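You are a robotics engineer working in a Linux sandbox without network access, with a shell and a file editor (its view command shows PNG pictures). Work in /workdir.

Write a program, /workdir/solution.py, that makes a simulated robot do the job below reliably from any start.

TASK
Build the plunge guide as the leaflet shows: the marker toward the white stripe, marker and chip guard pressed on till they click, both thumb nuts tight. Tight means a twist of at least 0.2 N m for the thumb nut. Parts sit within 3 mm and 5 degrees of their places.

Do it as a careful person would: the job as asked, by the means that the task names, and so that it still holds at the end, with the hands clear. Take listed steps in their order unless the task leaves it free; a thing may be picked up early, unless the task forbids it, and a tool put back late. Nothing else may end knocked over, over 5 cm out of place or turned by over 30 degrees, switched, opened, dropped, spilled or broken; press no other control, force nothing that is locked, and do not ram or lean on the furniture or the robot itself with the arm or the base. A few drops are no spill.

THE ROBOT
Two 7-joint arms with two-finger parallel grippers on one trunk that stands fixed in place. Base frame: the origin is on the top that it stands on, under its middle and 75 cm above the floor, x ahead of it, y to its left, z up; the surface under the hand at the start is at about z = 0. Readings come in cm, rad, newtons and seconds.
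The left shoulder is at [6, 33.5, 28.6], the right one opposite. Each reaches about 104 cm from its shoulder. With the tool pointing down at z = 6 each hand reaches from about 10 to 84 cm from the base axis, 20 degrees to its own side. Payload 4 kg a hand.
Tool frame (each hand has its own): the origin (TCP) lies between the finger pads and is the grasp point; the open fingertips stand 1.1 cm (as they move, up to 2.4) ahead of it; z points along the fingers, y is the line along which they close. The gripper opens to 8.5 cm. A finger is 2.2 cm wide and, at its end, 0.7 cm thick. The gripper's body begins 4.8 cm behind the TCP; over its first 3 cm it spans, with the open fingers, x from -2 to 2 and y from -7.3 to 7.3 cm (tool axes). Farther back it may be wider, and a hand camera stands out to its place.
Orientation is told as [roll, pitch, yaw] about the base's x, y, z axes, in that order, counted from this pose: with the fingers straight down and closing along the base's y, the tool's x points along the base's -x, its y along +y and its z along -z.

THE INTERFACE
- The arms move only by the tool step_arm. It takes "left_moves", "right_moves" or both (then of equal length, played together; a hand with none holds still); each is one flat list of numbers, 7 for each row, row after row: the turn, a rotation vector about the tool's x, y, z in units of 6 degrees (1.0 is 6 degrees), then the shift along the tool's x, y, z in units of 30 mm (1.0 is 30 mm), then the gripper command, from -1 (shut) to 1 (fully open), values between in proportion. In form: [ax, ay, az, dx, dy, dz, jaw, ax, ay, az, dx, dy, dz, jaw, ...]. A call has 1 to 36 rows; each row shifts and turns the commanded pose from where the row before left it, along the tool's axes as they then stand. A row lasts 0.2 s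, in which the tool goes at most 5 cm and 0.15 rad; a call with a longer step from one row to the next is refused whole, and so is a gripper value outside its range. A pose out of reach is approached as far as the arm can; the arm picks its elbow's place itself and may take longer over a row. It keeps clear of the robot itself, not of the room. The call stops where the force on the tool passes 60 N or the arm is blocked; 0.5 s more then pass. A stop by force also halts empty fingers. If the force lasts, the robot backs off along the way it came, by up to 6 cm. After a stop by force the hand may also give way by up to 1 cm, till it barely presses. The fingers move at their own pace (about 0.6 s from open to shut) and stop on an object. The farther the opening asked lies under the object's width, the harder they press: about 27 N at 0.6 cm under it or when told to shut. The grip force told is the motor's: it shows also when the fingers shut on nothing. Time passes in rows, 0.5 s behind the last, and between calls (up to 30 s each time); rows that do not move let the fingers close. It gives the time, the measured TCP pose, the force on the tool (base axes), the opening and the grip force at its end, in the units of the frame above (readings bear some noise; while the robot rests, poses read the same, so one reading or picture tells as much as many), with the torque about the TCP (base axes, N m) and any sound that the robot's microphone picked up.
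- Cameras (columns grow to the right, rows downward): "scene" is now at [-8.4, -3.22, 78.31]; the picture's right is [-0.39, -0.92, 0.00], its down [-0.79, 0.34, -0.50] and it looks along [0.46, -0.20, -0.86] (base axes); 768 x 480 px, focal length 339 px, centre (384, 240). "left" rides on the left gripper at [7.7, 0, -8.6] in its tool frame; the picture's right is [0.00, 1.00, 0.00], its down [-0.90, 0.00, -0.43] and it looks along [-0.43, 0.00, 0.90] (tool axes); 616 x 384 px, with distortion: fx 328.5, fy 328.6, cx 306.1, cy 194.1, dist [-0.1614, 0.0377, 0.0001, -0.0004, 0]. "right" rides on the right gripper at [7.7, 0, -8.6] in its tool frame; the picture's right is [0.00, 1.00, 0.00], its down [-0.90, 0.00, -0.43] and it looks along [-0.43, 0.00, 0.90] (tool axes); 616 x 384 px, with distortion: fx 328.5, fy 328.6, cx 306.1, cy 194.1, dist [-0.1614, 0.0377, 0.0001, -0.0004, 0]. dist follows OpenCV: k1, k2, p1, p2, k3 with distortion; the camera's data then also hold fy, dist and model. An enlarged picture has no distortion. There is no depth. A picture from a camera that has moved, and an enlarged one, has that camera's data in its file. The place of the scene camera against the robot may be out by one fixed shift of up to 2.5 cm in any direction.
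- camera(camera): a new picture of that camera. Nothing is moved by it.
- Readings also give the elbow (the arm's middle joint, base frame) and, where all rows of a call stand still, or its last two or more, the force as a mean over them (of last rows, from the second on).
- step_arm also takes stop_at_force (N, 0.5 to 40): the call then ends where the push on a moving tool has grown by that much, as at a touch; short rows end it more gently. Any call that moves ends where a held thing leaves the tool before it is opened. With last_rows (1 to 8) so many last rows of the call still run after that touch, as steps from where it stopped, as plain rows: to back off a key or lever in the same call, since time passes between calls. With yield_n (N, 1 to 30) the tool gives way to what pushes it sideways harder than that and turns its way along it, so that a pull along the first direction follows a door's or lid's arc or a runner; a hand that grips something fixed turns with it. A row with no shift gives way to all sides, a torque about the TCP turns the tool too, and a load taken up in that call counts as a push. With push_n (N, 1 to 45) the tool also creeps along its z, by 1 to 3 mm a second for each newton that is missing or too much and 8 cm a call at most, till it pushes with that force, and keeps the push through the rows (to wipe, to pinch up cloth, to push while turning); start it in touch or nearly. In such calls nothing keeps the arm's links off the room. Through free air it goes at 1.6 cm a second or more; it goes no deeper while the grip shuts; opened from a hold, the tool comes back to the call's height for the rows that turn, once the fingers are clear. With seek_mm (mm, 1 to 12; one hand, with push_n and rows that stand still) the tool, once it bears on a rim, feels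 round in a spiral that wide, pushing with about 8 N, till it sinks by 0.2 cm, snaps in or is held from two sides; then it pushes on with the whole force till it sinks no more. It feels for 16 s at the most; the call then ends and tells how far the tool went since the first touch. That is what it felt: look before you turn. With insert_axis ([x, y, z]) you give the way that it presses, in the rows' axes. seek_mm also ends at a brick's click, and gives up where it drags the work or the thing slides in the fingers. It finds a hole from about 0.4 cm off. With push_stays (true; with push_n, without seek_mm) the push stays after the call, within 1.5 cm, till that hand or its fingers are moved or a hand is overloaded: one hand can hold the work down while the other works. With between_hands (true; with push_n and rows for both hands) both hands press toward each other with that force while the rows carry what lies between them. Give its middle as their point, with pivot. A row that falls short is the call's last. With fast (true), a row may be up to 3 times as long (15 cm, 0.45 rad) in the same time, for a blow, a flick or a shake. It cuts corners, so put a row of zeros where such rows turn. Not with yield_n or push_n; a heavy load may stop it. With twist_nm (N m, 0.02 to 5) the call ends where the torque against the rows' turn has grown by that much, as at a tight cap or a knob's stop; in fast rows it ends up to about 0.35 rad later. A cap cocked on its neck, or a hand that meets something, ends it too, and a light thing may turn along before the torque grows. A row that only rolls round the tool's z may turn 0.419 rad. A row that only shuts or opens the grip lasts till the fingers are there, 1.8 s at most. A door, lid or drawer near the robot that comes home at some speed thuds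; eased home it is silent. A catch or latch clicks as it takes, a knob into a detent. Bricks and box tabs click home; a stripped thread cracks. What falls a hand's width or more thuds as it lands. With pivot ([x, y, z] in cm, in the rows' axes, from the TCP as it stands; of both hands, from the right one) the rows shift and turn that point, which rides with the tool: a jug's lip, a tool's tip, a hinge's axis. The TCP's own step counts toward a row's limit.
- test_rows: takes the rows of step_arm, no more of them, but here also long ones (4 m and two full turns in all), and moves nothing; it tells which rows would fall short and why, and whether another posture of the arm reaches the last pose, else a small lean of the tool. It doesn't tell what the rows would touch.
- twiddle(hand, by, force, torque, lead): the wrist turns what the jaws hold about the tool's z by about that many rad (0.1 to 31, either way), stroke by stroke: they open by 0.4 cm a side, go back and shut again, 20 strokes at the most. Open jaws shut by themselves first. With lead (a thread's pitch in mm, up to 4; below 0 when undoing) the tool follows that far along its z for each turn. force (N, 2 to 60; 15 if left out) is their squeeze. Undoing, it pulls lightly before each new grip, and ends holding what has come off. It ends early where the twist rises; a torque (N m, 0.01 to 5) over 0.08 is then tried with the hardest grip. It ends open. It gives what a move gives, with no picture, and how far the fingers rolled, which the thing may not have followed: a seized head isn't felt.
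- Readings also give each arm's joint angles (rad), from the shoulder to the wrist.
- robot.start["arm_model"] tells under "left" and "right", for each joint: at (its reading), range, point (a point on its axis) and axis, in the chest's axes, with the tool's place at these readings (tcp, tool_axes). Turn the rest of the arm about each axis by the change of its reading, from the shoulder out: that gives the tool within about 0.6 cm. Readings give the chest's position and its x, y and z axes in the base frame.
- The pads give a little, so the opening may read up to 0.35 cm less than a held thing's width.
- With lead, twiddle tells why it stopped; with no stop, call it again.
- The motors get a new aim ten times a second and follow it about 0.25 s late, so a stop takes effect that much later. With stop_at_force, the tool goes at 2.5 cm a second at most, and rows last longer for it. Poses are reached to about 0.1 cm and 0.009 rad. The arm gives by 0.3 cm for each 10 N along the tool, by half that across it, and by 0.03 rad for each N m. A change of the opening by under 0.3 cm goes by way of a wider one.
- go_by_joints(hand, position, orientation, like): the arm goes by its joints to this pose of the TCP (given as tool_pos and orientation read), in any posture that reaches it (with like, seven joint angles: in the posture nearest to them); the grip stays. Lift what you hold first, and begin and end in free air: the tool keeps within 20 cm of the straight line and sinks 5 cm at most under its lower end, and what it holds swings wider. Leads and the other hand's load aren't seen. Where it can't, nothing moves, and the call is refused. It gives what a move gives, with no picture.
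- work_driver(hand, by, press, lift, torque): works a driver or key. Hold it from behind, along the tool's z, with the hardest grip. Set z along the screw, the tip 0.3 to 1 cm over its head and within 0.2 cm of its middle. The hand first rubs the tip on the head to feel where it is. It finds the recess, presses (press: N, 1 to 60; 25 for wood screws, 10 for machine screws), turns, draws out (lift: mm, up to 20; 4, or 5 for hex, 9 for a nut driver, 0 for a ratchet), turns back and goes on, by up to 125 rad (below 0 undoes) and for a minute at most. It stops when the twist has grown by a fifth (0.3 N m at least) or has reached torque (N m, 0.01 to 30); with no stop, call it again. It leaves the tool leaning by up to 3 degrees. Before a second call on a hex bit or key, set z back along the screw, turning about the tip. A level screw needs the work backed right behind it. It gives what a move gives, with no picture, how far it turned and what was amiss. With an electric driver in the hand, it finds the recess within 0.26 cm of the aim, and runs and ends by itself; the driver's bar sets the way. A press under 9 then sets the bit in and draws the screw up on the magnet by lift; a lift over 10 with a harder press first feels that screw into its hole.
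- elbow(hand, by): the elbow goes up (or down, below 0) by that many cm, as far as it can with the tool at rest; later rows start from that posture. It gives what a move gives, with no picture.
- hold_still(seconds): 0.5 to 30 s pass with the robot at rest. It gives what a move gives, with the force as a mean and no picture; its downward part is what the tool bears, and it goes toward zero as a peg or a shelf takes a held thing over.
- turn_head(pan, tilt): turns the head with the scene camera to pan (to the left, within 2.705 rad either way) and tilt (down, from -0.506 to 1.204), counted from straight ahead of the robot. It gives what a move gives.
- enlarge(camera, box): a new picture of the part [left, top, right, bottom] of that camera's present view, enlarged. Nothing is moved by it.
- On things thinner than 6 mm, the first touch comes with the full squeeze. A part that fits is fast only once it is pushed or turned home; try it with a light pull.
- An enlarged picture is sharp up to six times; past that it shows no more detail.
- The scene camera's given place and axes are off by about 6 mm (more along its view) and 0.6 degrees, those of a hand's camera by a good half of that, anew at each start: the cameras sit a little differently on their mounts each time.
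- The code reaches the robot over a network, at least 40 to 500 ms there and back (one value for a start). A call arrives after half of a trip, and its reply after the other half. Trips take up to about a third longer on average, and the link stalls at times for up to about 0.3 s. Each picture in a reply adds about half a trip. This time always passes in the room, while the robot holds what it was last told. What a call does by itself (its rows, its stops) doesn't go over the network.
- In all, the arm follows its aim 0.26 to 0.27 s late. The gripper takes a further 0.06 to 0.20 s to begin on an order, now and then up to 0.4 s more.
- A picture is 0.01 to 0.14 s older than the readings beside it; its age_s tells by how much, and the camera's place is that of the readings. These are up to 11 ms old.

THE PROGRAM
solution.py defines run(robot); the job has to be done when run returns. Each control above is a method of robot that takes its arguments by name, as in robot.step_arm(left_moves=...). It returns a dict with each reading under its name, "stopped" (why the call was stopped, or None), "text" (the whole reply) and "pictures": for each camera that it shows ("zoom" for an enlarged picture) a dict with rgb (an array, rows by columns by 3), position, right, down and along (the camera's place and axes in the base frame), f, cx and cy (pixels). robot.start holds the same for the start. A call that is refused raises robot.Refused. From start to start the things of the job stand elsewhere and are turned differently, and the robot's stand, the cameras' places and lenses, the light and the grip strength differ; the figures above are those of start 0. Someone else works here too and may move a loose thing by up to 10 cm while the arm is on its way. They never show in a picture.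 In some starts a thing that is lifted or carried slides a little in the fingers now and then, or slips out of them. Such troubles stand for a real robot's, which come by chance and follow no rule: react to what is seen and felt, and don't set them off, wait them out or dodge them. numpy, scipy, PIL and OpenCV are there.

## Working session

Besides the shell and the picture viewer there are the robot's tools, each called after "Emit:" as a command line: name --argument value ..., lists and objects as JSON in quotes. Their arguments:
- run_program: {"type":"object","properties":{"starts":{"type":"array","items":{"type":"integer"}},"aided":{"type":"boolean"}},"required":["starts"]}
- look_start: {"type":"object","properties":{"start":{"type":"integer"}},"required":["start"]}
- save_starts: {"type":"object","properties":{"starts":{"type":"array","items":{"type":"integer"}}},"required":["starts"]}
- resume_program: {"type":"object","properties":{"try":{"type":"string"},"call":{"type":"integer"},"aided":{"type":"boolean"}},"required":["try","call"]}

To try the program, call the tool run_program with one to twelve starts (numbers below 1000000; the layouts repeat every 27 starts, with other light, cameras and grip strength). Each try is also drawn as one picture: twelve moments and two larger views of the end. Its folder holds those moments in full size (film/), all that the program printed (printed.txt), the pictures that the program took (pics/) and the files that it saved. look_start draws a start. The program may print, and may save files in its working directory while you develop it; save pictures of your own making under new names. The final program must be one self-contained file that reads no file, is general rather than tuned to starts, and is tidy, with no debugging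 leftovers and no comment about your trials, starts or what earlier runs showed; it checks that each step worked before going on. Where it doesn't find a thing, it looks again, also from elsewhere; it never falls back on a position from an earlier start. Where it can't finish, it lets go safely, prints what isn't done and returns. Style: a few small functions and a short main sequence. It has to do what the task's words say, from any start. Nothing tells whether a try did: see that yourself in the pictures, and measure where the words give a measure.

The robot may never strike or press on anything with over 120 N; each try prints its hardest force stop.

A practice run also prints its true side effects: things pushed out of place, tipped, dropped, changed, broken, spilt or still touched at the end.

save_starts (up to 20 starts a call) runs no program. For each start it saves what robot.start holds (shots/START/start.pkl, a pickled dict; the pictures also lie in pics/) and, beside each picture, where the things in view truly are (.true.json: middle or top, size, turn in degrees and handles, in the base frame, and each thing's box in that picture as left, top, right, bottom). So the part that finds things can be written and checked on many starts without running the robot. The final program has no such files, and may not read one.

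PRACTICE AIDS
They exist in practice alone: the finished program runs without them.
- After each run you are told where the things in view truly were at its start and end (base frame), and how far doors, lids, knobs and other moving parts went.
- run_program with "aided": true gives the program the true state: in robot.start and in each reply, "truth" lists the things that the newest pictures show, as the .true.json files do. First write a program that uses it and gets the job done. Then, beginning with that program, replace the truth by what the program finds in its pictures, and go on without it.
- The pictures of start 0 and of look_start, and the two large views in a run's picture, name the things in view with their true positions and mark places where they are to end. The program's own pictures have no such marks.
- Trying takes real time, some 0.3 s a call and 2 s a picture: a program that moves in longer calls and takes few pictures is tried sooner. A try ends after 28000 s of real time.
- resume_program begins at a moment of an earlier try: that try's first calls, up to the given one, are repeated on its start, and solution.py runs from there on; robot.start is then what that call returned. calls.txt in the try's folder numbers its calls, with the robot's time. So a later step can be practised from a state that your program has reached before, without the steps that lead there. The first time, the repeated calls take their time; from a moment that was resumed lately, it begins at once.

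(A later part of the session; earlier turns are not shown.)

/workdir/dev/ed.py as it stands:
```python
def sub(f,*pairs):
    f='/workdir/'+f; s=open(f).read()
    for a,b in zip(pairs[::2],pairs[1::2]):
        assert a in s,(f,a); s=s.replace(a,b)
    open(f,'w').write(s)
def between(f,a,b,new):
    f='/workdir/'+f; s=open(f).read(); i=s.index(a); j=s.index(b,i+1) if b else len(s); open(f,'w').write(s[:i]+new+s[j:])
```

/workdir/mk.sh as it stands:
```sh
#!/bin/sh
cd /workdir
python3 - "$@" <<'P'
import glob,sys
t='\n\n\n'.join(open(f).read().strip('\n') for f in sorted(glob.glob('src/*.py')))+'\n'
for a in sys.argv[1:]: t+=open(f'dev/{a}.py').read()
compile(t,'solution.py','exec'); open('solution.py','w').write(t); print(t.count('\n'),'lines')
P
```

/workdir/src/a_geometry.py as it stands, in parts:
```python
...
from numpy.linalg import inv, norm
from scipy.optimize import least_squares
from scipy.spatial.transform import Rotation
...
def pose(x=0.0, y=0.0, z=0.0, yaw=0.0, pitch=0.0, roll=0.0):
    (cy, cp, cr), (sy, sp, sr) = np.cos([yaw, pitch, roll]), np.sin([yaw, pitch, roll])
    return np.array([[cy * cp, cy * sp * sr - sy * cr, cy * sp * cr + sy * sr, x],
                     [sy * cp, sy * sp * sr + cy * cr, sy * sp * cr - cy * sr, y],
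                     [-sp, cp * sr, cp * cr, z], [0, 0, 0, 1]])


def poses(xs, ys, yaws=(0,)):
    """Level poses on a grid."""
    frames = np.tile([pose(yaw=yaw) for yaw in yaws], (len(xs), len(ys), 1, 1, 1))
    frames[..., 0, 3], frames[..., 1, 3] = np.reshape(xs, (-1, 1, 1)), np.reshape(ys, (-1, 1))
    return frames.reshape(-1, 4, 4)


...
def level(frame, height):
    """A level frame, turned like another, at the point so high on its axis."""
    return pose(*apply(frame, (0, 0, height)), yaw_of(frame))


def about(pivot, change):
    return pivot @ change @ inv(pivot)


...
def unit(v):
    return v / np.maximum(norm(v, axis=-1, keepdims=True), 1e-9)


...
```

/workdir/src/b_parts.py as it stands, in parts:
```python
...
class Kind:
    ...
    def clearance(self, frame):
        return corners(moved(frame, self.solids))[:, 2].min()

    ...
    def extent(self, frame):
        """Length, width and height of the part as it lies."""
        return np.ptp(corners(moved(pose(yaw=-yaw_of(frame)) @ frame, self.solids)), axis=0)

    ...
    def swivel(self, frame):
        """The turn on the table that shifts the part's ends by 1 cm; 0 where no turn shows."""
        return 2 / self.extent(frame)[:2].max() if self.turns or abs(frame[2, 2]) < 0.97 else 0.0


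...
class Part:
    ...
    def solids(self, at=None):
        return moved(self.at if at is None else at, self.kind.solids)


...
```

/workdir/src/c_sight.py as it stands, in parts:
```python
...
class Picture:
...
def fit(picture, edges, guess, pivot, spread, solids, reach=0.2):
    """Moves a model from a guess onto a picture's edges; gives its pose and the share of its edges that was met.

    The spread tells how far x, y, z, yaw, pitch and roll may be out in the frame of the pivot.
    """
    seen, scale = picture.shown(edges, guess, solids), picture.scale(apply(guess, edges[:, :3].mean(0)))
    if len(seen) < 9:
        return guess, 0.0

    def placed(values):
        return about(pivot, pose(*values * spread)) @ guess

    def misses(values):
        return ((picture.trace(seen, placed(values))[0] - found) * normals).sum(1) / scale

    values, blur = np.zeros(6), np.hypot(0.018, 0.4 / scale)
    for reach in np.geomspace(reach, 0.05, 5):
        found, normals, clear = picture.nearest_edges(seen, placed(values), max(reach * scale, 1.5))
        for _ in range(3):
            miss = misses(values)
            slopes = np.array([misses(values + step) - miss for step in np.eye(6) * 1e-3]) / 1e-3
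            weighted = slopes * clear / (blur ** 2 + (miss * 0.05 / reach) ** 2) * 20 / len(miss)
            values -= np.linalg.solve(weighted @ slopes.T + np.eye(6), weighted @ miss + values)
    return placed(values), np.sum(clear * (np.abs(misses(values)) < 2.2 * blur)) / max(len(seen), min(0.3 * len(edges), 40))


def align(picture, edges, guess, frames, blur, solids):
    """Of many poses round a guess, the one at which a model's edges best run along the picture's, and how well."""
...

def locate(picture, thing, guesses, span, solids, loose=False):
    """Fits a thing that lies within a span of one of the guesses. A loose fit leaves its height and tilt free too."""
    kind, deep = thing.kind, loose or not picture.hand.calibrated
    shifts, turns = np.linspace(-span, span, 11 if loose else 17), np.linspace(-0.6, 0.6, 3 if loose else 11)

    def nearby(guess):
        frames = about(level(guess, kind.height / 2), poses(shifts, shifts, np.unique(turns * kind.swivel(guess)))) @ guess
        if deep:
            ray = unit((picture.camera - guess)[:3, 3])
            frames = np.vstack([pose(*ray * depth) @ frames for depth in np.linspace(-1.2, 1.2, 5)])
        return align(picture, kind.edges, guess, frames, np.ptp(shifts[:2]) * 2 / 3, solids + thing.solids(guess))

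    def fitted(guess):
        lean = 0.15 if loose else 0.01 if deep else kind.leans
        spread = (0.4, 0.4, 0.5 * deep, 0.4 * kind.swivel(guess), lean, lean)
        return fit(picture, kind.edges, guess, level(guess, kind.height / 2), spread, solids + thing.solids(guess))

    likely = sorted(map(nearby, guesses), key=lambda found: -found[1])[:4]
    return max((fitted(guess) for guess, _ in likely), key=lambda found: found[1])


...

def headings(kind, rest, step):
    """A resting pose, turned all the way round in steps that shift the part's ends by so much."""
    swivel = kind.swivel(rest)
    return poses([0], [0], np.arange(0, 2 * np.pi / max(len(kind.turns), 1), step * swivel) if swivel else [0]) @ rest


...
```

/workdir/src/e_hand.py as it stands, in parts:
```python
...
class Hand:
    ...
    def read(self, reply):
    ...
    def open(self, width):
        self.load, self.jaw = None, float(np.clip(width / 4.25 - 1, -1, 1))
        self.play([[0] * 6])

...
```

```bash
cd /workdir; cat src/g_plans* src/h_steps*
```

```text
# ---------------------------------------------------------------- choosing a hold

SLIGHT, STEEP = (0, 0.17, -0.17, 0.35, -0.35), (0.52, -0.52, 0.7, -0.7, 0.87, -0.87, 1.05, -1.05)
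TAKING, LEAVING = 1.2, 0.9      # how much wider than a part the fingers open


@dataclass
class Plan:
    """Which hand takes a part and how, and where on the table it sets it down if it can't fit it with that hold."""
    cost: float = np.inf
    hand: Hand = None
    hold: np.ndarray = None
    spot: np.ndarray = None


def breadth(kind, hold):
    """How wide a part is between the fingers: it is held by its sides, or else by its ends or askew."""
    askew = abs(hold[2, 1]) + abs(hold[0, 1]) * (len(kind.handles) > 1)
    return kind.width if askew < 0.01 else np.ptp(corners(kind.solids) @ hold[:3, 1])


def upright_holds(kind, tilts, end):
    """Poses of the tool in the frame of a part that stands upright."""
    for offset, tilt, side in product((0,) if end is None else kind.handles, tilts, (0, np.pi) if kind.turns else (0,)):
        height = kind.tips + 0.9 * np.cos(tilt) + 1.1 * abs(np.sin(tilt))
        yield pose(offset, z=height, yaw=side) @ DOWN @ pose(pitch=tilt) @ pose(z=0.9 - tip_reach(kind.width))


def fallen_holds(kind, tilts, start, end):
    """The same for a fallen part, with the fingertips clear of the table at its start and its end."""
    pitch, ways = np.pi if start[2, 2] < -0.5 else LYING, list(product(kind.grips, (0, np.pi)))
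    if pitch == LYING and kind.height < 6:
        ways += product([kind.height / 2], (np.pi / 2, -np.pi / 2))
    for tilt, (grip, side) in product(tilts, ways):
        hold = pose(z=grip, pitch=-pitch) @ pose(yaw=side) @ DOWN @ pose(pitch=tilt) @ pose(z=0.9)
        width = breadth(kind, hold)
        tips = np.array(list(product((-1.1, 1.1), np.multiply((-0.5, 0.5), width + TAKING + 1.4), [0])))
        for rest in (kind.grounded(frame) for frame in (start, end) if frame is not None):
            hold = inv(rest) @ raised(rest @ hold, max(0.25 - apply(rest @ hold, tips)[:, 2].min(), 0))
        if apply(inv(hold), np.array([(0, 0, grip - 0.4), (0, 0, grip + 0.4)]))[:, 2].min() < 0:
            yield hold @ pose(z=-tip_reach(width))


def makeshift_holds(kind, start):
    """Holds that only get a part out of a tight place: askew, off the middle of the pads, or high up."""
    rest = kind.grounded(start)
    turns = np.arange(24) * np.pi / 12 if kind.swivel(start) else (0, np.pi / 24)
    tips = {0.3, max(min(corners(moved(rest, kind.solids))[:, 2].max() - 0.7, PLATE + 0.25), 0.3)}
    for turn, tilt, shift, height in product(turns, (0, 0.3, 0.6, -0.3, -0.6), (0, 0.6, -0.6), tips):
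        place = pose(*level(rest, kind.height / 2)[:2, 3], height + 1.1 * abs(np.sin(tilt)), yaw_of(rest) + turn)
        hold = inv(rest) @ place @ DOWN @ pose(pitch=tilt) @ pose(x=shift)
        if breadth(kind, hold) < 7:
            yield hold @ pose(z=-tip_reach(breadth(kind, hold)))


def slant_at(part, frame):
    """How a part is to drift as it is lifted, to get out from under the bracket of the mast."""
    overhead = corners(part.solids(frame)) * (1, 1, 0) + (0, 0, 10)
    return unit(frame[:2, 3]) * (distances(overhead, MAST).min() < 1.5)


def doubt(hand, tool):
    """What speaks against a pose much like one in which a hand has failed."""
    alike = sum(apart(tool, miss) < 2.2 and norm(turn_between(tool, miss)) < 0.25 for miss in hand.misses)
    return 6 * alike if alike < 2 else np.inf


def best_turn(bench, hand, part, frame, hold, opening, heights):
    """Of the turns in which a part looks the same at a place, the easiest for a hand, and its strain."""
    solids, balls = bench.obstacles(hand, part, parked=True), hand_balls(breadth(part.kind, hold) + opening)
    turns = part.kind.turns or np.arange(1 if part.kind.swivel(frame) else 24) * np.pi / 12
    frames, slant = [frame @ pose(yaw=turn) for turn in turns], slant_at(part, frame)
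    costs = [strain(hand.sign, [raised(frame @ hold, height, slant) for height in heights], balls, solids)
             + doubt(hand, frame @ hold) for frame in frames]
    return min(costs), frames[np.argmin(costs)]


def best_take(bench, hand, part, hold, frame):
    return best_turn(bench, hand, part, frame, hold, TAKING, (0, 4, 9))


def best_put(bench, hand, part, hold):
    """The same for a part's place, and how high over it the part is let go. Screwing takes room for the elbow."""
    if part.name == "thumb nut" and distances(shoulder(hand.sign)[None], bench.walls()).min() < 20:
        return np.inf, None, None
    options = [(*best_turn(bench, hand, part, bench.seat(part), hold, LEAVING, (drop, drop + 4, part.entry + 4)), drop)
               for drop in part.drops]
    return min(options, key=lambda option: option[0] + option[2])


def best_plan(bench, part, start, holds, spot=None):
    """The easiest way to take a part from a start to its place, or to a spot on the table."""
    best = Plan()
    for hold, hand in product(holds, bench.hands):
        lean = np.arccos(min(1, *(-(frame @ hold)[2, 2] for frame in (start, pose() if spot is None else spot))))
        cost = 8 * lean + norm(hold[:2, 3]) + 2 * part.tried.count(hand) if lean < 1.2 else np.inf
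        if cost < best.cost:
            cost += best_take(bench, hand, part, hold, start)[0]
        if cost < best.cost:
            cost += (best_put(bench, hand, part, hold) if spot is None else best_take(bench, hand, part, hold, spot))[0]
        if cost < best.cost:
            best = Plan(cost, hand, hold, spot)
    return best


def proper_plan(bench, part, start, tilts, spot=None):
    holds = upright_holds(part.kind, tilts, spot) if upright(start) else fallen_holds(part.kind, tilts, start, spot)
    return best_plan(bench, part, start, holds, spot)


def free_spots(bench, part, rest):
    """Poses on the table with much room round them, the best first."""
    x, y = bench.middle
    yaws = np.arange(8 if part.kind.swivel(rest) else 1) * np.pi / 4
    spots = poses(np.arange(16, x + 24, 2), np.arange(y - 32, y + 33, 2), yaws) @ rest
    points = apply(spots, np.vstack([corners(part.kind.solids[:2])[::3], part.kind.body[::2]]))
    gaps = distances(points.reshape(-1, 3), bench.solids(part)).min(0).reshape(len(spots), -1).min(1)
    merit = np.where(gaps > 2, np.minimum(gaps, 7) - 0.05 * norm(spots[:, :2, 3] - (30, 0), axis=1), -np.inf)
    for _ in range(10 + 4 * len(yaws)):
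        if merit.max() == -np.inf:
            break
        spot = spots[merit.argmax()]
        yield spot
        merit[norm(spots[:, :2, 3] - spot[:2, 3], axis=1) + 4 * norm(spots[:, :2, 1] - spot[:2, 1], axis=1) < 7] = -np.inf


def stops(bench, part, rest, tilts):
    """Ways to set a part down on a free spot, from which it can go on: if upright to its place, if lying to upright."""
    for spot in free_spots(bench, part, rest):
        onward = None if upright(spot) or part is bench.spindle else pose(*spot[:2, 3])
        if proper_plan(bench, part, spot, tilts, onward).cost < np.inf:
            yield proper_plan(bench, part, part.at, SLIGHT + STEEP, spot)


def shifts(bench, part):
    """Ways to get a part onto a free spot just as it lies."""
    rest = inv(level(part.at, part.kind.height / 2)) @ part.at
    holds = [hold for hold in makeshift_holds(part.kind, part.at)
             if any(best_take(bench, hand, part, hold, part.at)[0] < np.inf for hand in bench.hands)]
    for spot in free_spots(bench, part, part.kind.grounded(rest)):
        yield best_plan(bench, part, part.at, holds, spot)


def cramped(bench, spot):
    """Whether, with the base on a spot, no hand has the room to turn a nut on one of its posts."""
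    trial, hold = copy(bench), next(upright_holds(KINDS["thumb nut"], (0,), None))
    trial.base = replace(bench.base, at=spot)
    return any(min(best_put(trial, hand, nut, hold)[0] for hand in bench.hands) > 3 for nut in bench.parts[-2:])


def base_plans(bench, base):
    """Ways to set the base down in the open. The fingers close on a post along the base, so that it can't swing."""
    holds = [pose(x, z=13.2, yaw=side) @ DOWN for x, side in product(POSTS, (np.pi / 2, -np.pi / 2))]
    for spot in free_spots(bench, base, pose()):
        if norm(turn_between(base.at, spot)) < 0.5 and not cramped(bench, spot):
            yield best_plan(bench, base, base.at, holds, spot)


def plans(bench, part):
    """A nearly upright hold; else a stop on the table for a new hold; else a steep hold; else any hold."""
    slight, steep = ((0,), ()) if part.name == "thumb nut" else (SLIGHT, STEEP)
    if upright(part.at):
        yield proper_plan(bench, part, part.at, slight)
    if part is not bench.spindle and part.at[2, 2] > -0.5:
        yield from stops(bench, part, pose(), slight)
    if upright(part.at) or part is bench.spindle:
        yield proper_plan(bench, part, part.at, slight + steep)
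    if not upright(part.at):
        yield from stops(bench, part, part.rests[1], STEEP)
    if part.dropped:
        yield from shifts(bench, part)


def plan(bench, part):
    for way in (base_plans if part is bench.base else plans)(bench, part):
        if way.cost < np.inf:
            return way
    raise Trouble(f"no hand can take the {part.name} to its place")
# ---------------------------------------------------------------- handling a part

def pinch(hand):
    """The frame of the place where the pads press."""
    return hand.at @ pose(z=tip_reach(hand.width) - 0.9)


def see_load(hand, picture, guess):
    """Fits the load, which the fingers leave free to slide and to tip in one plane."""
    part = hand.load
    return fit(picture, part.kind.edges, guess, pinch(hand), (0.2, 0.05, 0.2, 0.005, 0.05, 0.005), part.solids(guess))


def take(bench, hand, part, hold):
    frame, width = best_take(bench, hand, part, hold, part.at)[1], breadth(part.kind, hold)
    slant = slant_at(part, frame)
    hand.open(width + TAKING)
    hand.misses.append(frame @ hold)
    bench.go(hand, raised(frame @ hold, 8, slant))
    try:
        if not bench.confirm(hand, part, frame):
            return
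        frame, hand.slant = part.at, slant
        hand.move(raised(frame @ hold, corners(part.solids())[:, 2].max() + 4 - (frame @ hold)[2, 3]))
        if not hand.feel(frame @ hold, 6, step=0.5):
            raise Trouble(f"the fingers don't get down to the {part.name}")
        hand.move(frame @ hold)
        hand.open(0)
        if not (width - 0.4 if width == part.kind.width else 0.7) < hand.width < width + 0.4:
            raise Trouble(f"the fingers missed the {part.name}")
        picture = hand.look_at(part.solids(), 1.0)
        part.at, share = locate(picture, part, [frame], 0.5, bench.solids(part))
        if share < FAIR:
            raise Trouble(f"the {part.name} isn't well in the fingers")
    except Trouble:
        part.lose()
        raise
    hand.misses.pop()
    hand.load, hand.held, hand.grip, hand.origin = part, inv(hand.at) @ part.at, hand.width, part.at
    hand.seen = inv(picture.camera) @ see_load(hand, picture, part.at)[0]


def review_hold(hand):
    """Sees whether the load has slid or tipped in the fingers since the grasp."""
    part, picture = hand.load, hand.look_at(hand.load.solids(), 1.0)
    before = picture.camera @ hand.seen
    slides = np.array([pose(x, 0, z, pitch=pitch) for x in np.linspace(-0.5, 0.5, 11)
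                       for z in np.linspace(-0.5, 0.9, 15) for pitch in np.linspace(-0.2, 0.2, 11)])
    slid = align(picture, part.kind.edges, before, about(pinch(hand), slides) @ before, 0.05, part.solids())[0]
    same, slid = see_load(hand, picture, before), see_load(hand, picture, slid)
    frame, share = slid if slid[1] > same[1] + 0.05 else same
    shifts = picture.pixels(apply(frame, part.kind.body)) - picture.pixels(apply(before, part.kind.body))
    if share > FAIR and norm(shifts, axis=1).max() > 0.06 * picture.scale(frame[:3, 3]):
        hand.held, hand.seen = hand.held @ inv(before) @ frame, inv(picture.camera) @ frame
        part.at = hand.at @ hand.held


def carry(hand, frame, height, force, step=0.25):
    """Moves the load slowly to a height over a pose; tells whether it got there without meeting this force."""
    return hand.feel(raised(frame, height) @ inv(hand.held), force, step)


def line_up(hand, seat, heights):
    """Eases the load through some heights over its way in, till it stands straight over that."""
    for step, height in enumerate((*heights, *[0.3] * 5)):
        off = (hand.load.at - seat)[:2, 3]
        if step >= len(heights) and norm(off) < 0.06:
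            break
        carry(hand, pose(*0.4 * off) @ seat, hand.load.entry + height, 6, step=0.5)


def let_go(hand):
    hand.open(hand.width + LEAVING)
    hand.rise()
    if hand.at[2, 3] < 21:
        hand.move(raised(hand.at, 22 - hand.at[2, 3]))


def set_down(bench, hand, spot):
    part = hand.load
    hand.rise()
    spot = best_take(bench, hand, part, inv(hand.held), spot)[1]
    bench.go(hand, raised(spot, 8, slant_at(part, spot)) @ inv(hand.held))
    review_hold(hand)
    if carry(hand, spot, 0.6, 4, step=0.5):
        carry(hand, spot, -0.8, 4, step=0.15)
    part.at, hand.slant = spot, slant_at(part, spot)
    let_go(hand)


def bring(bench, hand):
    """Brings the load to just over its way in. Gives its place and how high over that it is to be let go."""
    part = hand.load
    hand.rise()
    _, seat, drop = best_put(bench, hand, part, inv(hand.held))
    above, within = raised(seat, part.entry + 3) @ inv(hand.held), inv(bench.base.at) @ seat
    bench.face(hand, bench.base, raised(above, max(26 - above[2, 3], 0)))
    bench.confirm(hand, bench.base, bench.base.at, 0.4)
    seat = bench.base.at @ within
    bench.go(hand, raised(seat, part.entry + 3) @ inv(hand.held))
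    review_hold(hand)
    line_up(hand, seat, (1.4, 0.9, 0.5))
    return seat, drop


def sink(hand, seat, drop):
    """Lowers the load; tells whether it got down to a height over its place."""
    part = hand.load
    stages = [(part.entry - 3, 10, 0.25), (drop + 0.6, 10, 0.5)] * (part.entry > 4)
    for stage in (*stages, (drop - 0.2, 10 if stages else 6, 0.2)):
        if not carry(hand, seat, *stage):
            break
    return (part.at - seat)[2, 3] < drop + 0.4


def lower(hand, seat, drop):
    """Lowers the load to its place; if it catches, lines it up anew, and then feels for the way in."""
    if sink(hand, seat, drop):
        return True
    if (hand.load.at - seat)[2, 3] > hand.load.entry - 1:
        line_up(hand, seat, (0.6,))
    if not sink(hand, seat, drop):
        hand.press(12, seek_mm=3)
    return (hand.load.at - seat)[2, 3] < drop + 0.4


def click_on(hand, seat, drop):
    hand.clicked = False
    carry(hand, seat, drop - 0.2, 10, step=0.2)
    for force in (8, 14, 20):
        if not hand.clicked:
            hand.press(force)
    return hand.clicked


def screw_on(hand, seat, drop):
    carry(hand, seat, drop + 0.3, 3, step=0.15)
    hand.press(5)
    hand.press(5, roll=np.clip(JOINT_LIMITS[6] - 0.2 - hand.joints[6], 0, 1.6))
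    hand.load = None
    for _ in range(6):
        reply = hand.read(hand.robot.twiddle(hand=hand.side, by=31, lead=1.25, torque=0.3))
        if reply["stopped"]:
            break
    return "torque asked for" in (reply["stopped"] or "")


FASTENING = {"chip guard": click_on, "marker": click_on, "thumb nut": screw_on}


def put(bench, hand):
    part = hand.load
    for attempt in range(3):
        if attempt == 0 and bench.seated(part):
            seat, drop = pose(*bench.seat(part)[:3, 3], yaw_of(part.at)), 0
        else:
            seat, drop = bring(bench, hand)
        part.fast = FASTENING.get(part.name, lower)(hand, seat, drop)
        if part.fast:
            part.at = seat
            return let_go(hand)
        if not hand.load:
            part.lose()
            break
    raise Trouble(f"the {part.name} doesn't go home")


def inspect(bench, hand, part):
    """Looks whether a part sits in its place; from then on it counts as a piece of the base."""
    seat = part.at = bench.seat(part)
    for turn in (0, 0.8, -1.6):
        bench.face(hand, part, about(seat, pose(yaw=turn)) @ hand.at)
        frame, share = fit(hand.look_at(part.solids()), KINDS[part.name].edges, seat, seat, (0.1, 0.1, 0.3, 0, 0, 0),
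                           bench.solids(), 0.3)
        if share > FAIR and apart(frame, seat) < 0.45:
            bench.base.kind.solids = bench.base.kind.solids + part.solids(pose(*part.seat))
            part.at, part.done = None, True
            return
    part.lose()
    raise Trouble(f"the {part.name} isn't seen in its place")


def advance(bench, part):
    """Takes a part to its place, or a step nearer to that."""
    if part.at is None:
        raise Trouble(f"the {part.name} wasn't found")
    if bench.seated(part) and (part.fast or part.name not in FASTENING):
        return inspect(bench, min(bench.hands, key=lambda hand: apart(hand.at, part.at)), part)
    way = plan(bench, part)
    part.tried.append(way.hand)
    bench.park(bench.other(way.hand))
    take(bench, way.hand, part, way.hold)
    if not way.hand.load:
        return
    if way.spot is not None:
        return set_down(bench, way.hand, way.spot)
    put(bench, way.hand)
    inspect(bench, way.hand, part)


def release(bench):
    """Puts back what a hand still holds, and takes the hands up."""
    for hand in bench.hands:
        for _ in range(2):
            with suppress(Trouble):
                if hand.load:
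                    set_down(bench, hand, hand.origin)
        with suppress(Trouble):
            if hand.load:
                hand.feel(raised(hand.at, -hand.at[2, 3]), 4, step=0.5)
                hand.load.lose()
            if hand.load or hand.at[2, 3] < 24:
                let_go(hand)


def make_room(bench):
    """Sets the base down in the open if it stands too near the robot."""
    for _ in range(4):
        if not cramped(bench, bench.base.at):
            break
        with suppress(Trouble):
            way = plan(bench, bench.base)
            bench.park(bench.other(way.hand))
            take(bench, way.hand, bench.base, way.hold)
            set_down(bench, way.hand, way.spot)
        release(bench)
        bench.find_parts()


def install(bench, part):
    for _ in range(14):
        try:
            advance(bench, part)
        except Trouble as trouble:
            print(f"trouble: {trouble}")
            release(bench)
            bench.find_parts()
        if part.done:
            return
    raise Trouble(f"the {part.name} can't be fitted")


def run(robot):
    bench = Bench(robot)
    try:
        bench.survey()
        make_room(bench)
        for part in bench.parts:
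            install(bench, part)
    except (Trouble, robot.Refused) as trouble:
        release(bench)
        print(f"{trouble}; not done:", ", ".join(part.name for part in bench.parts if not part.done))
    for hand in bench.hands:
        with suppress(Trouble):
            bench.park(hand)
```

```bash
cd /workdir; cat dev/weak.py dev/drop.py dev/quick.py dev/wrap.py dev/tip.py dev/story.py; ls
```

```text
exec(open('/workdir/dev/common.py').read())
import scipy.linalg, collections
out=[]
for run in sys.argv[2:]:
    D=load(run); last=None
    for i,f in enumerate(D['fits']):
        if f['share']<0.55 or f['name']=='?': continue
        n=f['pics'][0]
        if n!=last: p=pic(run,n,f['mount']); last=n
        e=f['edges']; seen=p.shown(e,f['guess'],f['solids']); T=f['T']; sc=p.scale(apply(f['guess'],e[:,:3].mean(0))); blur=np.hypot(.018,.4/sc)
        found,N,clear=p.nearest_edges(seen,T,max(.05*sc,1.5)); met=clear*(np.abs(((p.trace(seen,T)[0]-found)*N).sum(1)/sc)<2.2*blur)
        w=scipy.linalg.eigh(N.T*met@N,N.T@N+1e-3*np.eye(2),eigvals_only=True)[0]
        name=f['name']; mid=apply(T,np.array((0,-1.6*(name=='carriage'),{"spring":2.75}.get(name,KINDS[name].height/2))))
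        tr=[x for x in D['pics'][n]['truth'] or [] if NM.get(x['name'],x['name'])==name]
        if not tr: continue
        tr=min(tr,key=lambda x:norm(x['centre']-mid)); err=norm(tr['centre']-mid); dt=abs(tr['tilt']-np.degrees(np.arccos(np.clip(T[2,2],-1,1))))
        out.append((run,i,name,f['share'],w,err,dt,T[2,2]))
    _L.clear()
pickle.dump(out,open(sys.argv[1],'wb'))


# practice only: lets each part fall once, to exercise the recovery
_dropped = set(); _bring = bring
def bring(bench, hand):
    part = hand.load; rng = np.random.default_rng([bench.parts.index(part), int(bench.hands[0].view.given[0, 3] * 1e3)])
    if part not in _dropped and rng.random() < _P.get(part.name, 0.3):
        _dropped.add(part); hand.rise()
        seat = best_put(bench, hand, part, inv(hand.held))[1]; f = rng.uniform(*_F)
        goal = pose(*(f * (seat - part.at))[:2, 3], rng.uniform(0, 10)) @ hand.at @ pose(pitch=rng.uniform(-0.6, 0.6))
        for lift in (0, 6, 12):
            if strain(hand.sign, [raised(goal, lift)], hand.balls(), bench.obstacles(hand)) < 3: bench.go(hand, raised(goal, lift)); break
        note('DROP', part.name, part.at[:3, 3].round(1)); hand.jaw = 1.0; hand.play([[0] * 6]); hand.width = 0.0
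        try: hand.check_load()
        finally: hand.width = 8.5
    _dropped.add(part)
    return _bring(bench, hand)
_P = {"thumb nut": 0.5, "marker": 0.5, "spindle": 0.4, "bridge": 0.3, "carriage": 0.15, "drill bush": 0.2, "chip guard": 0.2, "spring": 0.12}; _F = (0.3, 1.0)


class _Quick:
    def __init__(s, r): s.r = r
    def __getattr__(s, n): return getattr(s.r, n)
    def twiddle(s, **k): return {**s.r.twiddle(**{**k, 'by': 4}), 'stopped': 'torque asked for'}
_screw = FASTENING["thumb nut"]
def _short(hand, seat, drop):
    part, r = hand.load, hand.robot; hand.robot = _Quick(r)
    try: ok = _screw(hand, seat, drop)
    finally: hand.robot = r
    part.seat = (*part.seat[:2], SHOULDER + 1.2 + 0.65)
    return ok
FASTENING["thumb nut"] = _short


# ======== development wrapper
import pickle, time, traceback, sys
_log = open('log.txt', 'w'); _D = dict(pics=[], fits=[], calls=[]); _truth = {}; _t0 = time.time(); _now = [0, 0]
np.set_printoptions(precision=3, suppress=True, linewidth=200)
def note(*a): print(f'[{_now[0]} {_now[1]:.0f}s]', *a, file=_log, flush=True)
_NM = {'plunge guide base':'base','green spring':'spring','guide carriage':'carriage','flanged bearing':'bearing','drill spindle':'spindle','guide bridge':'bridge','tracking marker':'marker','spindle stand':'stand'}
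class _Robot:
    def __init__(s, r): s.r = r; s.start = r.start; s.Refused = r.Refused
    def __getattr__(s, name):
        def call(**kw):
            _now[0] += 1
            try: r = getattr(s.r, name)(**kw)
            except s.Refused as e: note('REFUSED', name, e); _now[0] -= 1; raise
            _now[1] = r.get('time_s', _now[1])
            if r.get('pictures'): _truth['now'] = r.get('truth')
            _D['calls'].append((name, {k: (len(v) // 7 if k.endswith('moves') else v) for k, v in kw.items()}, {k: v for k, v in r.items() if k != 'pictures'}))
            odd = [l for l in r['text'].split('\n') if not l.startswith(('left_', 'right_', 'time_s', 'chest', 'head pan', 'left joints', 'right joints', 'truth'))]
            if name not in ('camera', 'enlarge') and (r.get('stopped') or odd): note('  >', name, ' | '.join(odd).replace('the force on the tool changed by as much as was asked', 'F')[:400])
            return r
        return call
_init = Picture.__init__
def _pinit(s, data, hand):
    _init(s, data, hand); s.n = len(_D['pics']); s.truth = _truth.get('now')
    _D['pics'].append(dict(pic={**data, 'rgb': cv2.imencode('.png', data['rgb'])[1]}, side=hand.side, at=hand.at, width=hand.width, mount=hand.mount, truth=s.truth, call=_now[0]))
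Picture.__init__ = _pinit
_fit = fit
def fit(picture, edges, guess, pivot, spread, solids, *a, **k):
    pictures = [picture]; T, share = _fit(picture, edges, guess, pivot, spread, solids, *a, **k)
    name = next((n for n, kind in KINDS.items() if np.array_equal(kind.edges, edges[:len(kind.edges)])), '?'); err = ''
    c = [t for t in pictures[0].truth or [] if _NM.get(t['name'], t['name']) == name]
    if c:
        mid = apply(T, np.array((0, -1.6 * (name == 'carriage'), {"spring": 2.75}.get(name, KINDS[name].height / 2))))
        t = min(c, key=lambda t: norm(t['centre'] - mid)); err = f"true-off {(mid - t['centre']).round(2)} tilt {t['tilt']}"
        if KINDS[name].turns: err += f" yaw {(np.degrees(yaw_of(T)) - t['yaw'] + 180) % 360 - 180:.1f}"
    d = inv(guess) @ T
    note(f"  fit#{len(_D['fits'])} {name} {pictures[0].hand.side[0]} {share:.2f} at {T[:3,3].round(2)} p{np.degrees(np.arccos(np.clip(T[2,2],-1,1))):.0f} d {d[:3,3].round(2)} {np.degrees(turn_between(guess,T)).round(1)}", err)
    _D['fits'].append(dict(name=name, pics=[p.n for p in pictures], mount=pictures[0].hand.mount, guess=guess, pivot=pivot, edges=edges, spread=spread, solids=solids, a=a, k=k, T=T, share=share))
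    return T, share
def _traced(owner, name, show=lambda *a, r=None: ''):
    f = owner[name] if isinstance(owner, dict) else getattr(owner, name)
    def g(*a, **k):
        label = ' '.join([name] + [x.name if isinstance(x, Part) else x.side for x in a if isinstance(x, (Part, Hand))])
        t = time.process_time()
        try: r = f(*a, **k)
        except Trouble as e: note(label, 'TROUBLE', e); raise
        note(label, 'done', show(*a, r=r), f'cpu {time.process_time()-t:.1f}'); return r
    owner.__setitem__(name, g) if isinstance(owner, dict) else setattr(owner, name, g)
_traced(Bench, 'calibrate', lambda b, h, r: (h.mount[:3, 3].round(2), turn_between(pose(), h.mount).round(4)))
_traced(Bench, 'find_parts')
for _n in ('take', 'put', 'set_down', 'inspect'): _traced(globals(), _n, lambda b, h, *a, r: f'w {h.width} q {h.joints.round(1)}')
for _n in ('lower', 'click_on', 'screw_on'): _traced(globals(), _n, lambda h, seat, *a, r: f'{r} off {(h.at @ h.held - seat)[:3, 3].round(2)} {a}')
_traced(Hand, 'press', lambda h, f, *a, r: f'{f} z {h.at[2, 3]:.2f}')
_traced(globals(), 'plan', lambda *a, r: f'{r.hand.side} {np.degrees(np.arccos(-r.hold[2, 2])):.0f} cost {r.cost:.1f} via {r.spot if r.spot is None else r.spot[:3, 3]}')
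FASTENING.update({k: globals()[v.__name__] for k, v in FASTENING.items()})
_review = review_hold
def review_hold(h):
    old = h.held; _review(h)
    if h.held is not old: note('SLID', (inv(old) @ h.held)[:3, 3].round(2), np.degrees(turn_between(old, h.held)).round(1))
_release = release
def release(b): note('RELEASE', sys.exc_info()[1]); _release(b)
_run = run
def run(robot):
    try: _run(_Robot(robot))
    except Exception: note(traceback.format_exc()); print(traceback.format_exc()[-300:])
    finally: note('END real', round(time.time() - _t0), 'cpu', round(time.process_time())); pickle.dump(_D, open('log.pkl', 'wb'))
exec(open('/workdir/dev/common.py').read())
# tip.py RUN name first count : loose refit of the best fit of each picture
run,name,first,count=sys.argv[1],sys.argv[2],int(sys.argv[3]),int(sys.argv[4])
D=load(run); best={}
for i,f in enumerate(D['fits']):
    n=f['pics'][0]
    if f['name']==name and D['pics'][n]['call']>first and (n not in best or f['share']>D['fits'][best[n]]['share']): best[n]=i
ims=[]
for n,i in list(best.items())[:count]:
    f=D['fits'][i]; p=pic(run,n,f['mount']); th=Part(name); th.lose(); others=f['solids'][:-len(th.kind.solids)]
    t=time.time(); T,sh=locate_tipped(p,th,f['T'],others); mid=apply(T,np.array((0,-1.6*(name=='carriage'),th.kind.height/2)))
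    tr=[x for x in D['pics'][n]['truth'] or [] if NM.get(x['name'],x['name'])==name]; tr=min(tr,key=lambda x:norm(x['centre']-mid)) if tr else None
    print(i,D['pics'][n]['call'],f"{f['share']:.2f} -> {sh:.2f} tilt {np.degrees(np.arccos(min(T[2,2],1))):.0f}",tr and ((mid-tr['centre']).round(2),tr['tilt']),f'{time.time()-t:.1f}s')
    ims.append(overlay(p,th.kind.edges,T,others+th.solids(T),label=f'{i} {sh:.2f}'))
mont(ims[:9],'/tmp/a.png',3)
import sys,re,glob
# story.py RUNPREFIX [starts]: drops, plans and troubles; a fit only where it is the last before a plan or a take
for d in sorted(glob.glob(f'/workdir/runs/{sys.argv[1]}_start*'),key=lambda d:int(d.split('start')[-1])):
    if sys.argv[2:] and d.split('start')[-1] not in sys.argv[2:]: continue
    print('==',d.split('/')[-1]); best=None; seen=set(); odd=False
    for l in open(d+'/log.txt'):
        l=re.sub(r'\s+',' ',l.replace('np.float64','')).strip(); l=re.sub(r' cpu [\d.]+$|; the commanded.*','',l); l=re.sub(r'^\[(\d+) \d+s\]',r'\1',l)
        m=re.search(r'fit#(\d+) (.*?) [lr] ([\d.]+) at (\[.*?\]) (p\d+).*?(true-off.*)?$',l)
        if m:
            if m[2] not in('base','stand') and (best is None or float(m[3])>best[0]): best=(float(m[3]),f'#{m[1]} {m[2]} {m[3]} {m[4]} {m[5]} {m[6]}')
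            continue
        if 'find_parts done' in l:
            if odd and best and best[1].split(' ',1)[1][:22] not in seen: print('      found',best[1]); seen.add(best[1].split(' ',1)[1][:22])
        elif re.search('RELEASE|DROP|Error|REFUSED|press |False|limit|END|NOTE',l) or (odd and re.search('plan .* done|SLID',l)) or ('> ' in l and 'stopped' in l and not l.endswith('F') and 'torque asked' not in l):
            odd|='RELEASE' in l
            if l.split(' ',1)[1] not in seen or 'no hand' not in l: print('  ',l[:150])
            seen.add(l.split(' ',1)[1])
        elif 'inspect' in l and 'done' in l: odd=False
        best=None
dev
lg.sh
mk.sh
mont.py
old
pics
runs
shots
solution.py
src
start0
```

```bash
cd /workdir; cp -r src old/src_022b; cat dev/ed.py; cat > /tmp/e1.py <<'P'
exec(open('/workdir/dev/ed.py').read())
sub('src/c_sight.py','''    return placed(values), np.sum(clear * (np.abs(misses(values)) < 2.2 * blur)) / max(len(seen), min(0.3 * len(edges), 40))
''','''    met = clear * (np.abs(misses(values)) < 2.2 * blur)
    weakest = eigvalsh(normals.T * met @ normals, normals.T @ normals + 1e-3 * np.eye(2))[0]
    return placed(values), min(met.sum() / max(len(seen), min(0.3 * len(edges), 40)), weakest + 0.27)
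''')
sub('src/c_sight.py','''    The spread tells how far x, y, z, yaw, pitch and roll may be out in the frame of the pivot.
''','''    The spread tells how far x, y, z, yaw, pitch and roll may be out in the frame of the pivot.
    Edges that all run one way don't make a good share.
''')
sub('src/a_geometry.py','from scipy.optimize','from scipy.linalg import eigvalsh\nfrom scipy.optimize')
between('src/c_sight.py','def locate(','def headings(','''def locate(picture, thing, guesses, span, solids, tipped=False):
    """Fits a thing that lies within a span of one of the guesses. Its tilt is left free if it may be tipped."""
    kind, rough = thing.kind, not picture.hand.calibrated
    shifts, turns = np.linspace(-span, span, 17), np.linspace(-0.6, 0.6, 5 if tipped else 11)
    depth, lean = (0.5, 0.01) if rough else (0.15, 0.15) if tipped else (0, kind.leans)

    def nearby(guess):
        frames = about(level(guess, kind.height / 2), poses(shifts, shifts, np.unique(turns * kind.swivel(guess)))) @ guess
        if rough:
            ray = unit((picture.camera - guess)[:3, 3])
            frames = np.vstack([pose(*ray * step) @ frames for step in np.linspace(-1.2, 1.2, 5)])
        return align(picture, kind.edges, guess, frames, span / 12, solids + thing.solids(guess))

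    def fitted(guess):
        spread = (0.4, 0.4, depth, 0.4 * kind.swivel(guess), lean, lean)
        return fit(picture, kind.edges, guess, level(guess, kind.height / 2), spread, solids + thing.solids(guess))

    likely = sorted(map(nearby, guesses), key=lambda found: -found[1])[:4]
    return max((fitted(guess) for guess, _ in likely), key=lambda found: found[1])


def locate_tipped(picture, thing, guess, solids):
    """Fits a part that leans on something, and so doesn't lie quite like the guess."""
    kind, middle, guesses = thing.kind, level(guess, thing.kind.height / 2), []
    ray = (picture.camera - middle)[:3, 3]
    for pitch, roll in product(*(np.linspace(-1, 1, 7) * min(0.6, 3.3 / size) for size in kind.extent(guess)[:2])):
        frame = about(middle, pose(pitch=pitch, roll=roll)) @ guess
        guesses.append(pose(*ray / ray[2] * (kind.clearance(guess) - kind.clearance(frame))) @ frame)
    frame, share = locate(picture, thing, guesses, 1.0, solids, tipped=True)
    if not kind.turns:
        frame = pose(*frame[:3, 3], np.arctan2(frame[1, 2], frame[0, 2]), np.arccos(np.clip(frame[2, 2], -1, 1)))
    return frame, share


''')
P
python3 /tmp/e1.py; ./mk.sh; cat dev/common.py; python3 dev/story.py 022 | grep -v 'no hand' | cut -c1-140 | head -150
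```

```text
def sub(f,*pairs):
    f='/workdir/'+f; s=open(f).read()
    for a,b in zip(pairs[::2],pairs[1::2]):
        assert a in s,(f,a); s=s.replace(a,b)
    open(f,'w').write(s)
def between(f,a,b,new):
    f='/workdir/'+f; s=open(f).read(); i=s.index(a); j=s.index(b,i+1) if b else len(s); open(f,'w').write(s[:i]+new+s[j:])
1407 lines
import sys,time,pickle,glob,os,json
sys.path.insert(0,'/workdir'); sys.path.insert(0,'/workdir/dev')
from mont import mont
for f in sorted(glob.glob('/workdir/src/*.py')): exec(compile(open(f).read().replace('self.edges = np.vstack','self.groups = self.edges; self.edges = np.vstack'),f,'exec'))
NM={'plunge guide base':'base','green spring':'spring','guide carriage':'carriage','flanged bearing':'bearing','drill spindle':'spindle','guide bridge':'bridge','tracking marker':'marker','spindle stand':'stand'}
def tpose(t):
    n=NM.get(t['name'],t['name']); T=pose(*t['centre'][:2],t['foot_top_z'][0],np.radians(t['yaw']))
    return n,(T@pose(y=1.6) if n=='carriage' else T)
def world(L):
    d={}
    for l in L:
        for t in l['truth'] or []: d[(t['name'],tuple(np.round(t['centre'])))]=t
    return [tpose(t) for t in d.values()]
def bgr(rgb): return cv2.cvtColor(rgb,cv2.COLOR_RGB2BGR)
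np.set_printoptions(precision=3,suppress=True,linewidth=160)
class H:
    def __init__(s,l,mount=None): s.at=l['at']; s.width=l['width']; s.mount=l['mount'] if mount is None else mount; s.side=l['side']; s.calibrated=True
_L={}
def load(run):
    if run not in _L: _L[run]=pickle.load(open(f'/workdir/runs/{run}/log.pkl','rb'))
    return _L[run]
def pic(run,n,mount=None):
    l=load(run)['pics'][n]; return Picture({**l['pic'],'rgb':cv2.imdecode(l['pic']['rgb'],1)},H(l,mount))
def overlay(p,edges=None,T=None,solids=None,k=1.,label="",guess=None):
    im=cv2.resize(bgr(np.clip(255*(p.rgb/255)**.7,0,255).astype('u1')),None,fx=k,fy=k,interpolation=cv2.INTER_CUBIC)
    if edges is not None:
        e=p.shown(edges,T if guess is None else guess,solids)
        for u in p.trace(e,T)[0]: cv2.circle(im,tuple(int(v) for v in np.round(((u+.5)*k-.5)*8)),9,(0,255,255) ,-1,cv2.LINE_AA,3)
    cv2.putText(im,label,(4,16),0,.55,(255,0,255),2); return im
def showfit(run,i,k=1.,refit=False):
    f=load(run)['fits'][i]; p=pic(run,f['pics'][0],f['mount']); e=f.get('edges',KINDS[f['name']].edges); T,sh=f['T'],f['share']
    if refit: T,sh=fit(p,e,f['guess'],f['pivot'],f['spread'],f['solids'],*f['a'],**f['k'])
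    return overlay(p,e,T,f['solids'],k,f"{run[-3:]}#{i} {f['name']} {sh:.2f}",f["guess"])
== 022_start27
   69 DROP drill bush [27.1 -0.1 15.8]
   70 RELEASE the drill bush slipped out
      found #91 drill bush 0.63 [26.47 -0.78 3.15] p90 true-off [-2.23 0.94 0.35] tilt 51
   105 plan drill bush done left 90 cost 14.0 via [ 16.6 -21.171 1.35 ]
   111 RELEASE the drill bush isn't where it was
      found #202 drill bush 0.71 [26.11 -2.29 3.15] p90 true-off [ 0.1 -0.94 0.35] tilt 51
   175 plan drill bush done left 90 cost 6.3 via [ 24. -17.771 1.35 ]
   181 RELEASE the drill bush isn't where it was
      found #236 drill bush 0.68 [ -1.78 -35.87 1.35] p90 true-off [-30.23 -33.76 -1.45] tilt 51
   197 plan drill bush done right 40 cost 12.8 via [50. 22.829 0. ]
   204 RELEASE the drill bush isn't where it was
      found #280 drill bush 0.70 [ -0.86 -35.81 1.35] p90 true-off [-29.32 -33.7 -1.45] tilt 51
   223 plan drill bush done right 40 cost 21.0 via [50. 22.829 0. ]
   232 RELEASE the drill bush isn't where it was
      found #295 drill bush 0.70 [ -3.24 -37.76 1.35] p90 true-off [-31.7 -35.65 -1.45] tilt 51
   251 plan drill bush done right 90 cost 17.5 via [ 16.99 -24.161 1.35 ]
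   259 RELEASE the drill bush isn't where it was
      found #335 drill bush 0.70 [ -4.25 -39.01 1.35] p90 true-off [-32.71 -36.89 -1.45] tilt 51
   278 plan drill bush done right 40 cost 19.1 via [50. 22.829 0. ]
   285 RELEASE the drill bush isn't where it was
      found #360 drill bush 0.68 [ -3.24 -37.83 1.35] p90 true-off [-31.7 -35.72 -1.45] tilt 51
   343 plan drill bush done left 90 cost 10.0 via [ 22.99 -18.161 1.35 ]
   349 RELEASE the drill bush isn't where it was
      found #480 drill bush 0.66 [ 2.23 -30.22 1.35] p90 true-off [-26.23 -28.12 -1.45] tilt 51
   366 plan drill bush done right 40 cost 20.5 via [50. 22.829 0. ]
   374 RELEASE the drill bush isn't where it was
      found #490 drill bush 0.66 [27.29 -1.55 0.4 ] p0 true-off [-0.11 -0.35 -1. ] tilt 51
   393 plan drill bush done right 40 cost 29.0 via [50. 22.829 0. ]
   397 REFUSED go_by_joints it found no way there; nothing moved
   400 RELEASE the drill bush isn't where it was
      found #659 drill bush 0.71 [ 10.42 -10.15 1.35] p90 true-off [-18.05 -8.04 -1.45] tilt 51
   488 plan drill bush done left 90 cost 12.5 via [ 21.01 -18.181 1.35 ]
   495 RELEASE the drill bush isn't where it was
      found #759 drill bush 0.66 [27.83 -2.69 1.8 ] p0 true-off [ 0.43 -1.49 0.4 ] tilt 51
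   558 plan drill bush done left 10 cost 11.7 via [ 24. -19.171 0. ]
   564 plan drill bush done left 90 cost 19.7 via [ 24. -17.771 1.35 ]
   570 RELEASE the drill bush isn't where it was
      found #790 drill bush 0.71 [ -6.28 -35.55 1.35] p90 true-off [-32.59 -35.23 -1.45] tilt 51
   587 plan drill bush done right 90 cost 23.8 via [46.6 28.829 1.35 ]
   594 RELEASE the drill bush isn't where it was
      found #919 drill bush 0.68 [27.48 -1.69 0.4 ] p0 true-off [ 0.08 -0.49 -1. ] tilt 51
   672 RELEASE the drill bush can't be fitted
   674 END real 3410
== 022_start28
   181 REFUSED go_by_joints it found no way there; nothing moved
   201 DROP marker [30.1 9.2 11.9]
   202 RELEASE the marker slipped out
      found #85 marker 0.85 [31.98 18.8 0.8 ] p87 true-off [0. 0.05 0. ] tilt 86
   215 plan marker done right 50 cost 13.5 via [36. 12.062 0. ]
   237 plan marker done left 0 cost 2.6 via None
   358 DROP thumb nut [23.2 4.1 17.3]
   359 RELEASE the thumb nut slipped out
      found #138 thumb nut 0.45 [23.02 5.38 16.2 ] p0 true-off [-0.18 1.28 -0. ] tilt 2
   398 RELEASE the thumb nut wasn't found
      found #171 thumb nut 0.46 [22.71 5.42 16.2 ] p0 true-off [-0.49 1.32 -0. ] tilt 2
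   435 RELEASE the thumb nut wasn't found
      found #178 thumb nut 0.45 [23.03 5.34 16.2 ] p0 true-off [-0.17 1.24 -0. ] tilt 2
   472 RELEASE the thumb nut wasn't found
      found #195 thumb nut 0.40 [23.01 5.3 16.2 ] p0 true-off [-0.19 1.2 -0. ] tilt 2
   509 RELEASE the thumb nut wasn't found
      found #222 thumb nut 0.42 [22.72 5.4 16.2 ] p0 true-off [-0.48 1.3 -0. ] tilt 2
   546 RELEASE the thumb nut wasn't found
      found #240 thumb nut 0.43 [-18.15 28.68 0.72] p53 true-off [-41.83 25.11 -15.84] tilt 2
   586 RELEASE the thumb nut wasn't found
      found #252 thumb nut 0.42 [23.05 5.38 16.2 ] p0 true-off [-0.15 1.28 -0. ] tilt 2
   622 RELEASE the thumb nut wasn't found
      found #267 thumb nut 0.46 [ -7.22 -29.22 0.72] p53 true-off [-34.84 -6.8 0.36] tilt 0
   660 RELEASE the thumb nut wasn't found
      found #290 thumb nut 0.47 [23.04 5.36 16.2 ] p0 true-off [-0.16 1.26 -0. ] tilt 2
   697 RELEASE the thumb nut wasn't found
      found #307 thumb nut 0.45 [23.04 5.39 16.2 ] p0 true-off [-0.16 1.29 -0. ] tilt 2
   735 RELEASE the thumb nut wasn't found
      found #339 thumb nut 0.44 [22.72 5.37 16.2 ] p0 true-off [-0.48 1.27 -0. ] tilt 2
   774 RELEASE the thumb nut wasn't found
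      found #356 thumb nut 0.52 [22.77 5.36 16.2 ] p0 true-off [-0.43 1.26 -0. ] tilt 2
   811 RELEASE the thumb nut wasn't found
      found #377 thumb nut 0.47 [22.74 5.45 16.2 ] p0 true-off [-0.46 1.35 -0. ] tilt 2
   848 RELEASE the thumb nut wasn't found
      found #395 thumb nut 0.44 [22.73 5.42 16.2 ] p0 true-off [-0.47 1.32 -0. ] tilt 2
   886 RELEASE the thumb nut can't be fitted
   888 END real 2316
== 022_start29
   185 DROP marker [21.8 -9.2 12.1]
   186 RELEASE the marker slipped out
      found #72 marker 0.85 [ 15.7 -30.8 0.8] p87 true-off [-0.01 -0.14 0. ] tilt 86
   196 plan marker done right 50 cost 12.1 via [36. -7.615 0. ]
   216 plan marker done left 0 cost 2.6 via None
   232 SLID [0.01 0.01 0.25] [0.1 0. 0. ]
   237 press left done 8 z 11.75
   280 > go_by_joints heard: thud, thud | stopped (left hand): the held thing left the tool
   280 RELEASE the spindle slipped out
      found #112 spindle 0.67 [33.42 16.98 0.33] p85 true-off [-0.16 -0.19 -0.06] tilt 85
   296 plan spindle done right 40 cost 9.5 via None
   316 SLID [ 0.23 0. -0.33] [-0. -1.1 -0. ]
   330 RELEASE the spindle isn't seen in its place
      found #158 spindle 0.78 [23.09 -1.44 2.5 ] p1 true-off [-0.24 0.18 0. ] tilt 0
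   382 DROP thumb nut [25.9 -1.1 17.7]
   383 RELEASE the thumb nut slipped out
      found #173 thumb nut 0.85 [37.99 11.5 0.72] p53 true-off [-0.04 -0.03 0.06] tilt 53
   393 plan thumb nut done right 53 cost 3.1 via [ 35.49 -11.105 0.723]
   402 RELEASE the fingers missed the thumb nut
      found #185 thumb nut 0.98 [37.58 12.01 0. ] p0 true-off [-0.02 0.01 0. ] tilt 0
   413 plan thumb nut done right 30 cost 12.0 via [ 36. -11.615 0. ]
   431 plan thumb nut done left 0 cost 4.0 via None
   452 press left done 5 z 19.76
   453 press left done 5 z 19.73
   479 press left done 5 z 19.82
   480 press left done 5 z 19.78
   492 END real 1568
== 022_start30
   54 RELEASE the fingers missed the drill bush
      found #35 drill bush 0.90 [ 6.9 13.57 0. ] p0 true-off [-0.1 0.17 0. ] tilt 0
   65 plan drill bush done right 0 cost 4.4 via None
   205 DROP marker [ 14.3 -12. 16.2]
   206 RELEASE the marker slipped out
      found #84 marker 0.92 [ 15.17 -11.88 0.8 ] p87 true-off [-0.1 0.09 0. ] tilt 86
   216 plan marker done left 40 cost 12.5 via [20. -9.933 0. ]
   221 plan marker done left 50 cost 15.1 via [20. -9.933 0. ]
   241 plan marker done right 0 cost 1.3 via None
   353 DROP thumb nut [25.3 9.6 21. ]
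   354 RELEASE the thumb nut slipped out
      found #140 thumb nut 0.93 [29.72 6.95 1.35] p90 true-off [-0.12 0.03 0.05] tilt 90
   364 plan thumb nut done left 82 cost 5.8 via [28. -9.033 1.35 ]
   373 RELEASE the fingers missed the thumb nut
      found #152 thumb nut 0.95 [29.87 7.23 1.35] p90 true-off [-0.07 -0.03 0.05] tilt 90
   384 plan thumb nut done right 86 cost 8.0 via [28. -9.033 1.35 ]
   393 RELEASE the fingers missed the thumb nut
      found #164 thumb nut 0.91 [30.15 7.64 1.35] p90 true-off [-0.02 0.04 0.05] tilt 90
   404 plan thumb nut done left 90 cost 8.0 via [28. -9.033 1.35 ]
   413 RELEASE the fingers missed the thumb nut
      found #177 thumb nut 0.94 [30.21 7.58 1.35] p90 true-off [-0.06 -0.01 -0.05] tilt 90
   424 plan thumb nut done left 90 cost 9.9 via [28. -9.033 1.35 ]
   433 RELEASE the fingers missed the thumb nut
      found #188 thumb nut 0.92 [30.45 7.42 1.35] p90 true-off [-0.04 0.04 0.05] tilt 90
   444 plan thumb nut done right 90 cost 9.9 via [28. -9.033 1.35 ]
   453 RELEASE the fingers missed the thumb nut
      found #200 thumb nut 0.89 [30.21 7.6 1.35] p90 true-off [-0.05 0. -0.05] tilt 90
   464 plan thumb nut done right 90 cost 12.1 via [28. -9.033 1.35 ]
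   473 RELEASE the fingers missed the thumb nut
      found #212 thumb nut 0.93 [30.41 7.74 1.35] p90 true-off [-0.07 -0.04 0.05] tilt 90
   484 plan thumb nut done left 90 cost 12.2 via [28. -9.033 1.35 ]
   494 RELEASE the fingers missed the thumb nut
      found #224 thumb nut 0.93 [29.99 7.61 1.35] p90 true-off [-0.11 -0.04 0.05] tilt 90
   505 plan thumb nut done right 90 cost 14.2 via [28. -9.033 1.35 ]
   515 RELEASE the fingers missed the thumb nut
      found #236 thumb nut 0.91 [29.93 7.76 1.35] p90 true-off [-0.06 0.02 -0.05] tilt 90
   526 plan thumb nut done left 78 cost 14.2 via [28. -9.033 1.35 ]
   535 RELEASE the fingers missed the thumb nut
      found #249 thumb nut 0.93 [30.17 8.11 1.35] p90 true-off [-0.09 0.01 0.05] tilt 90
```

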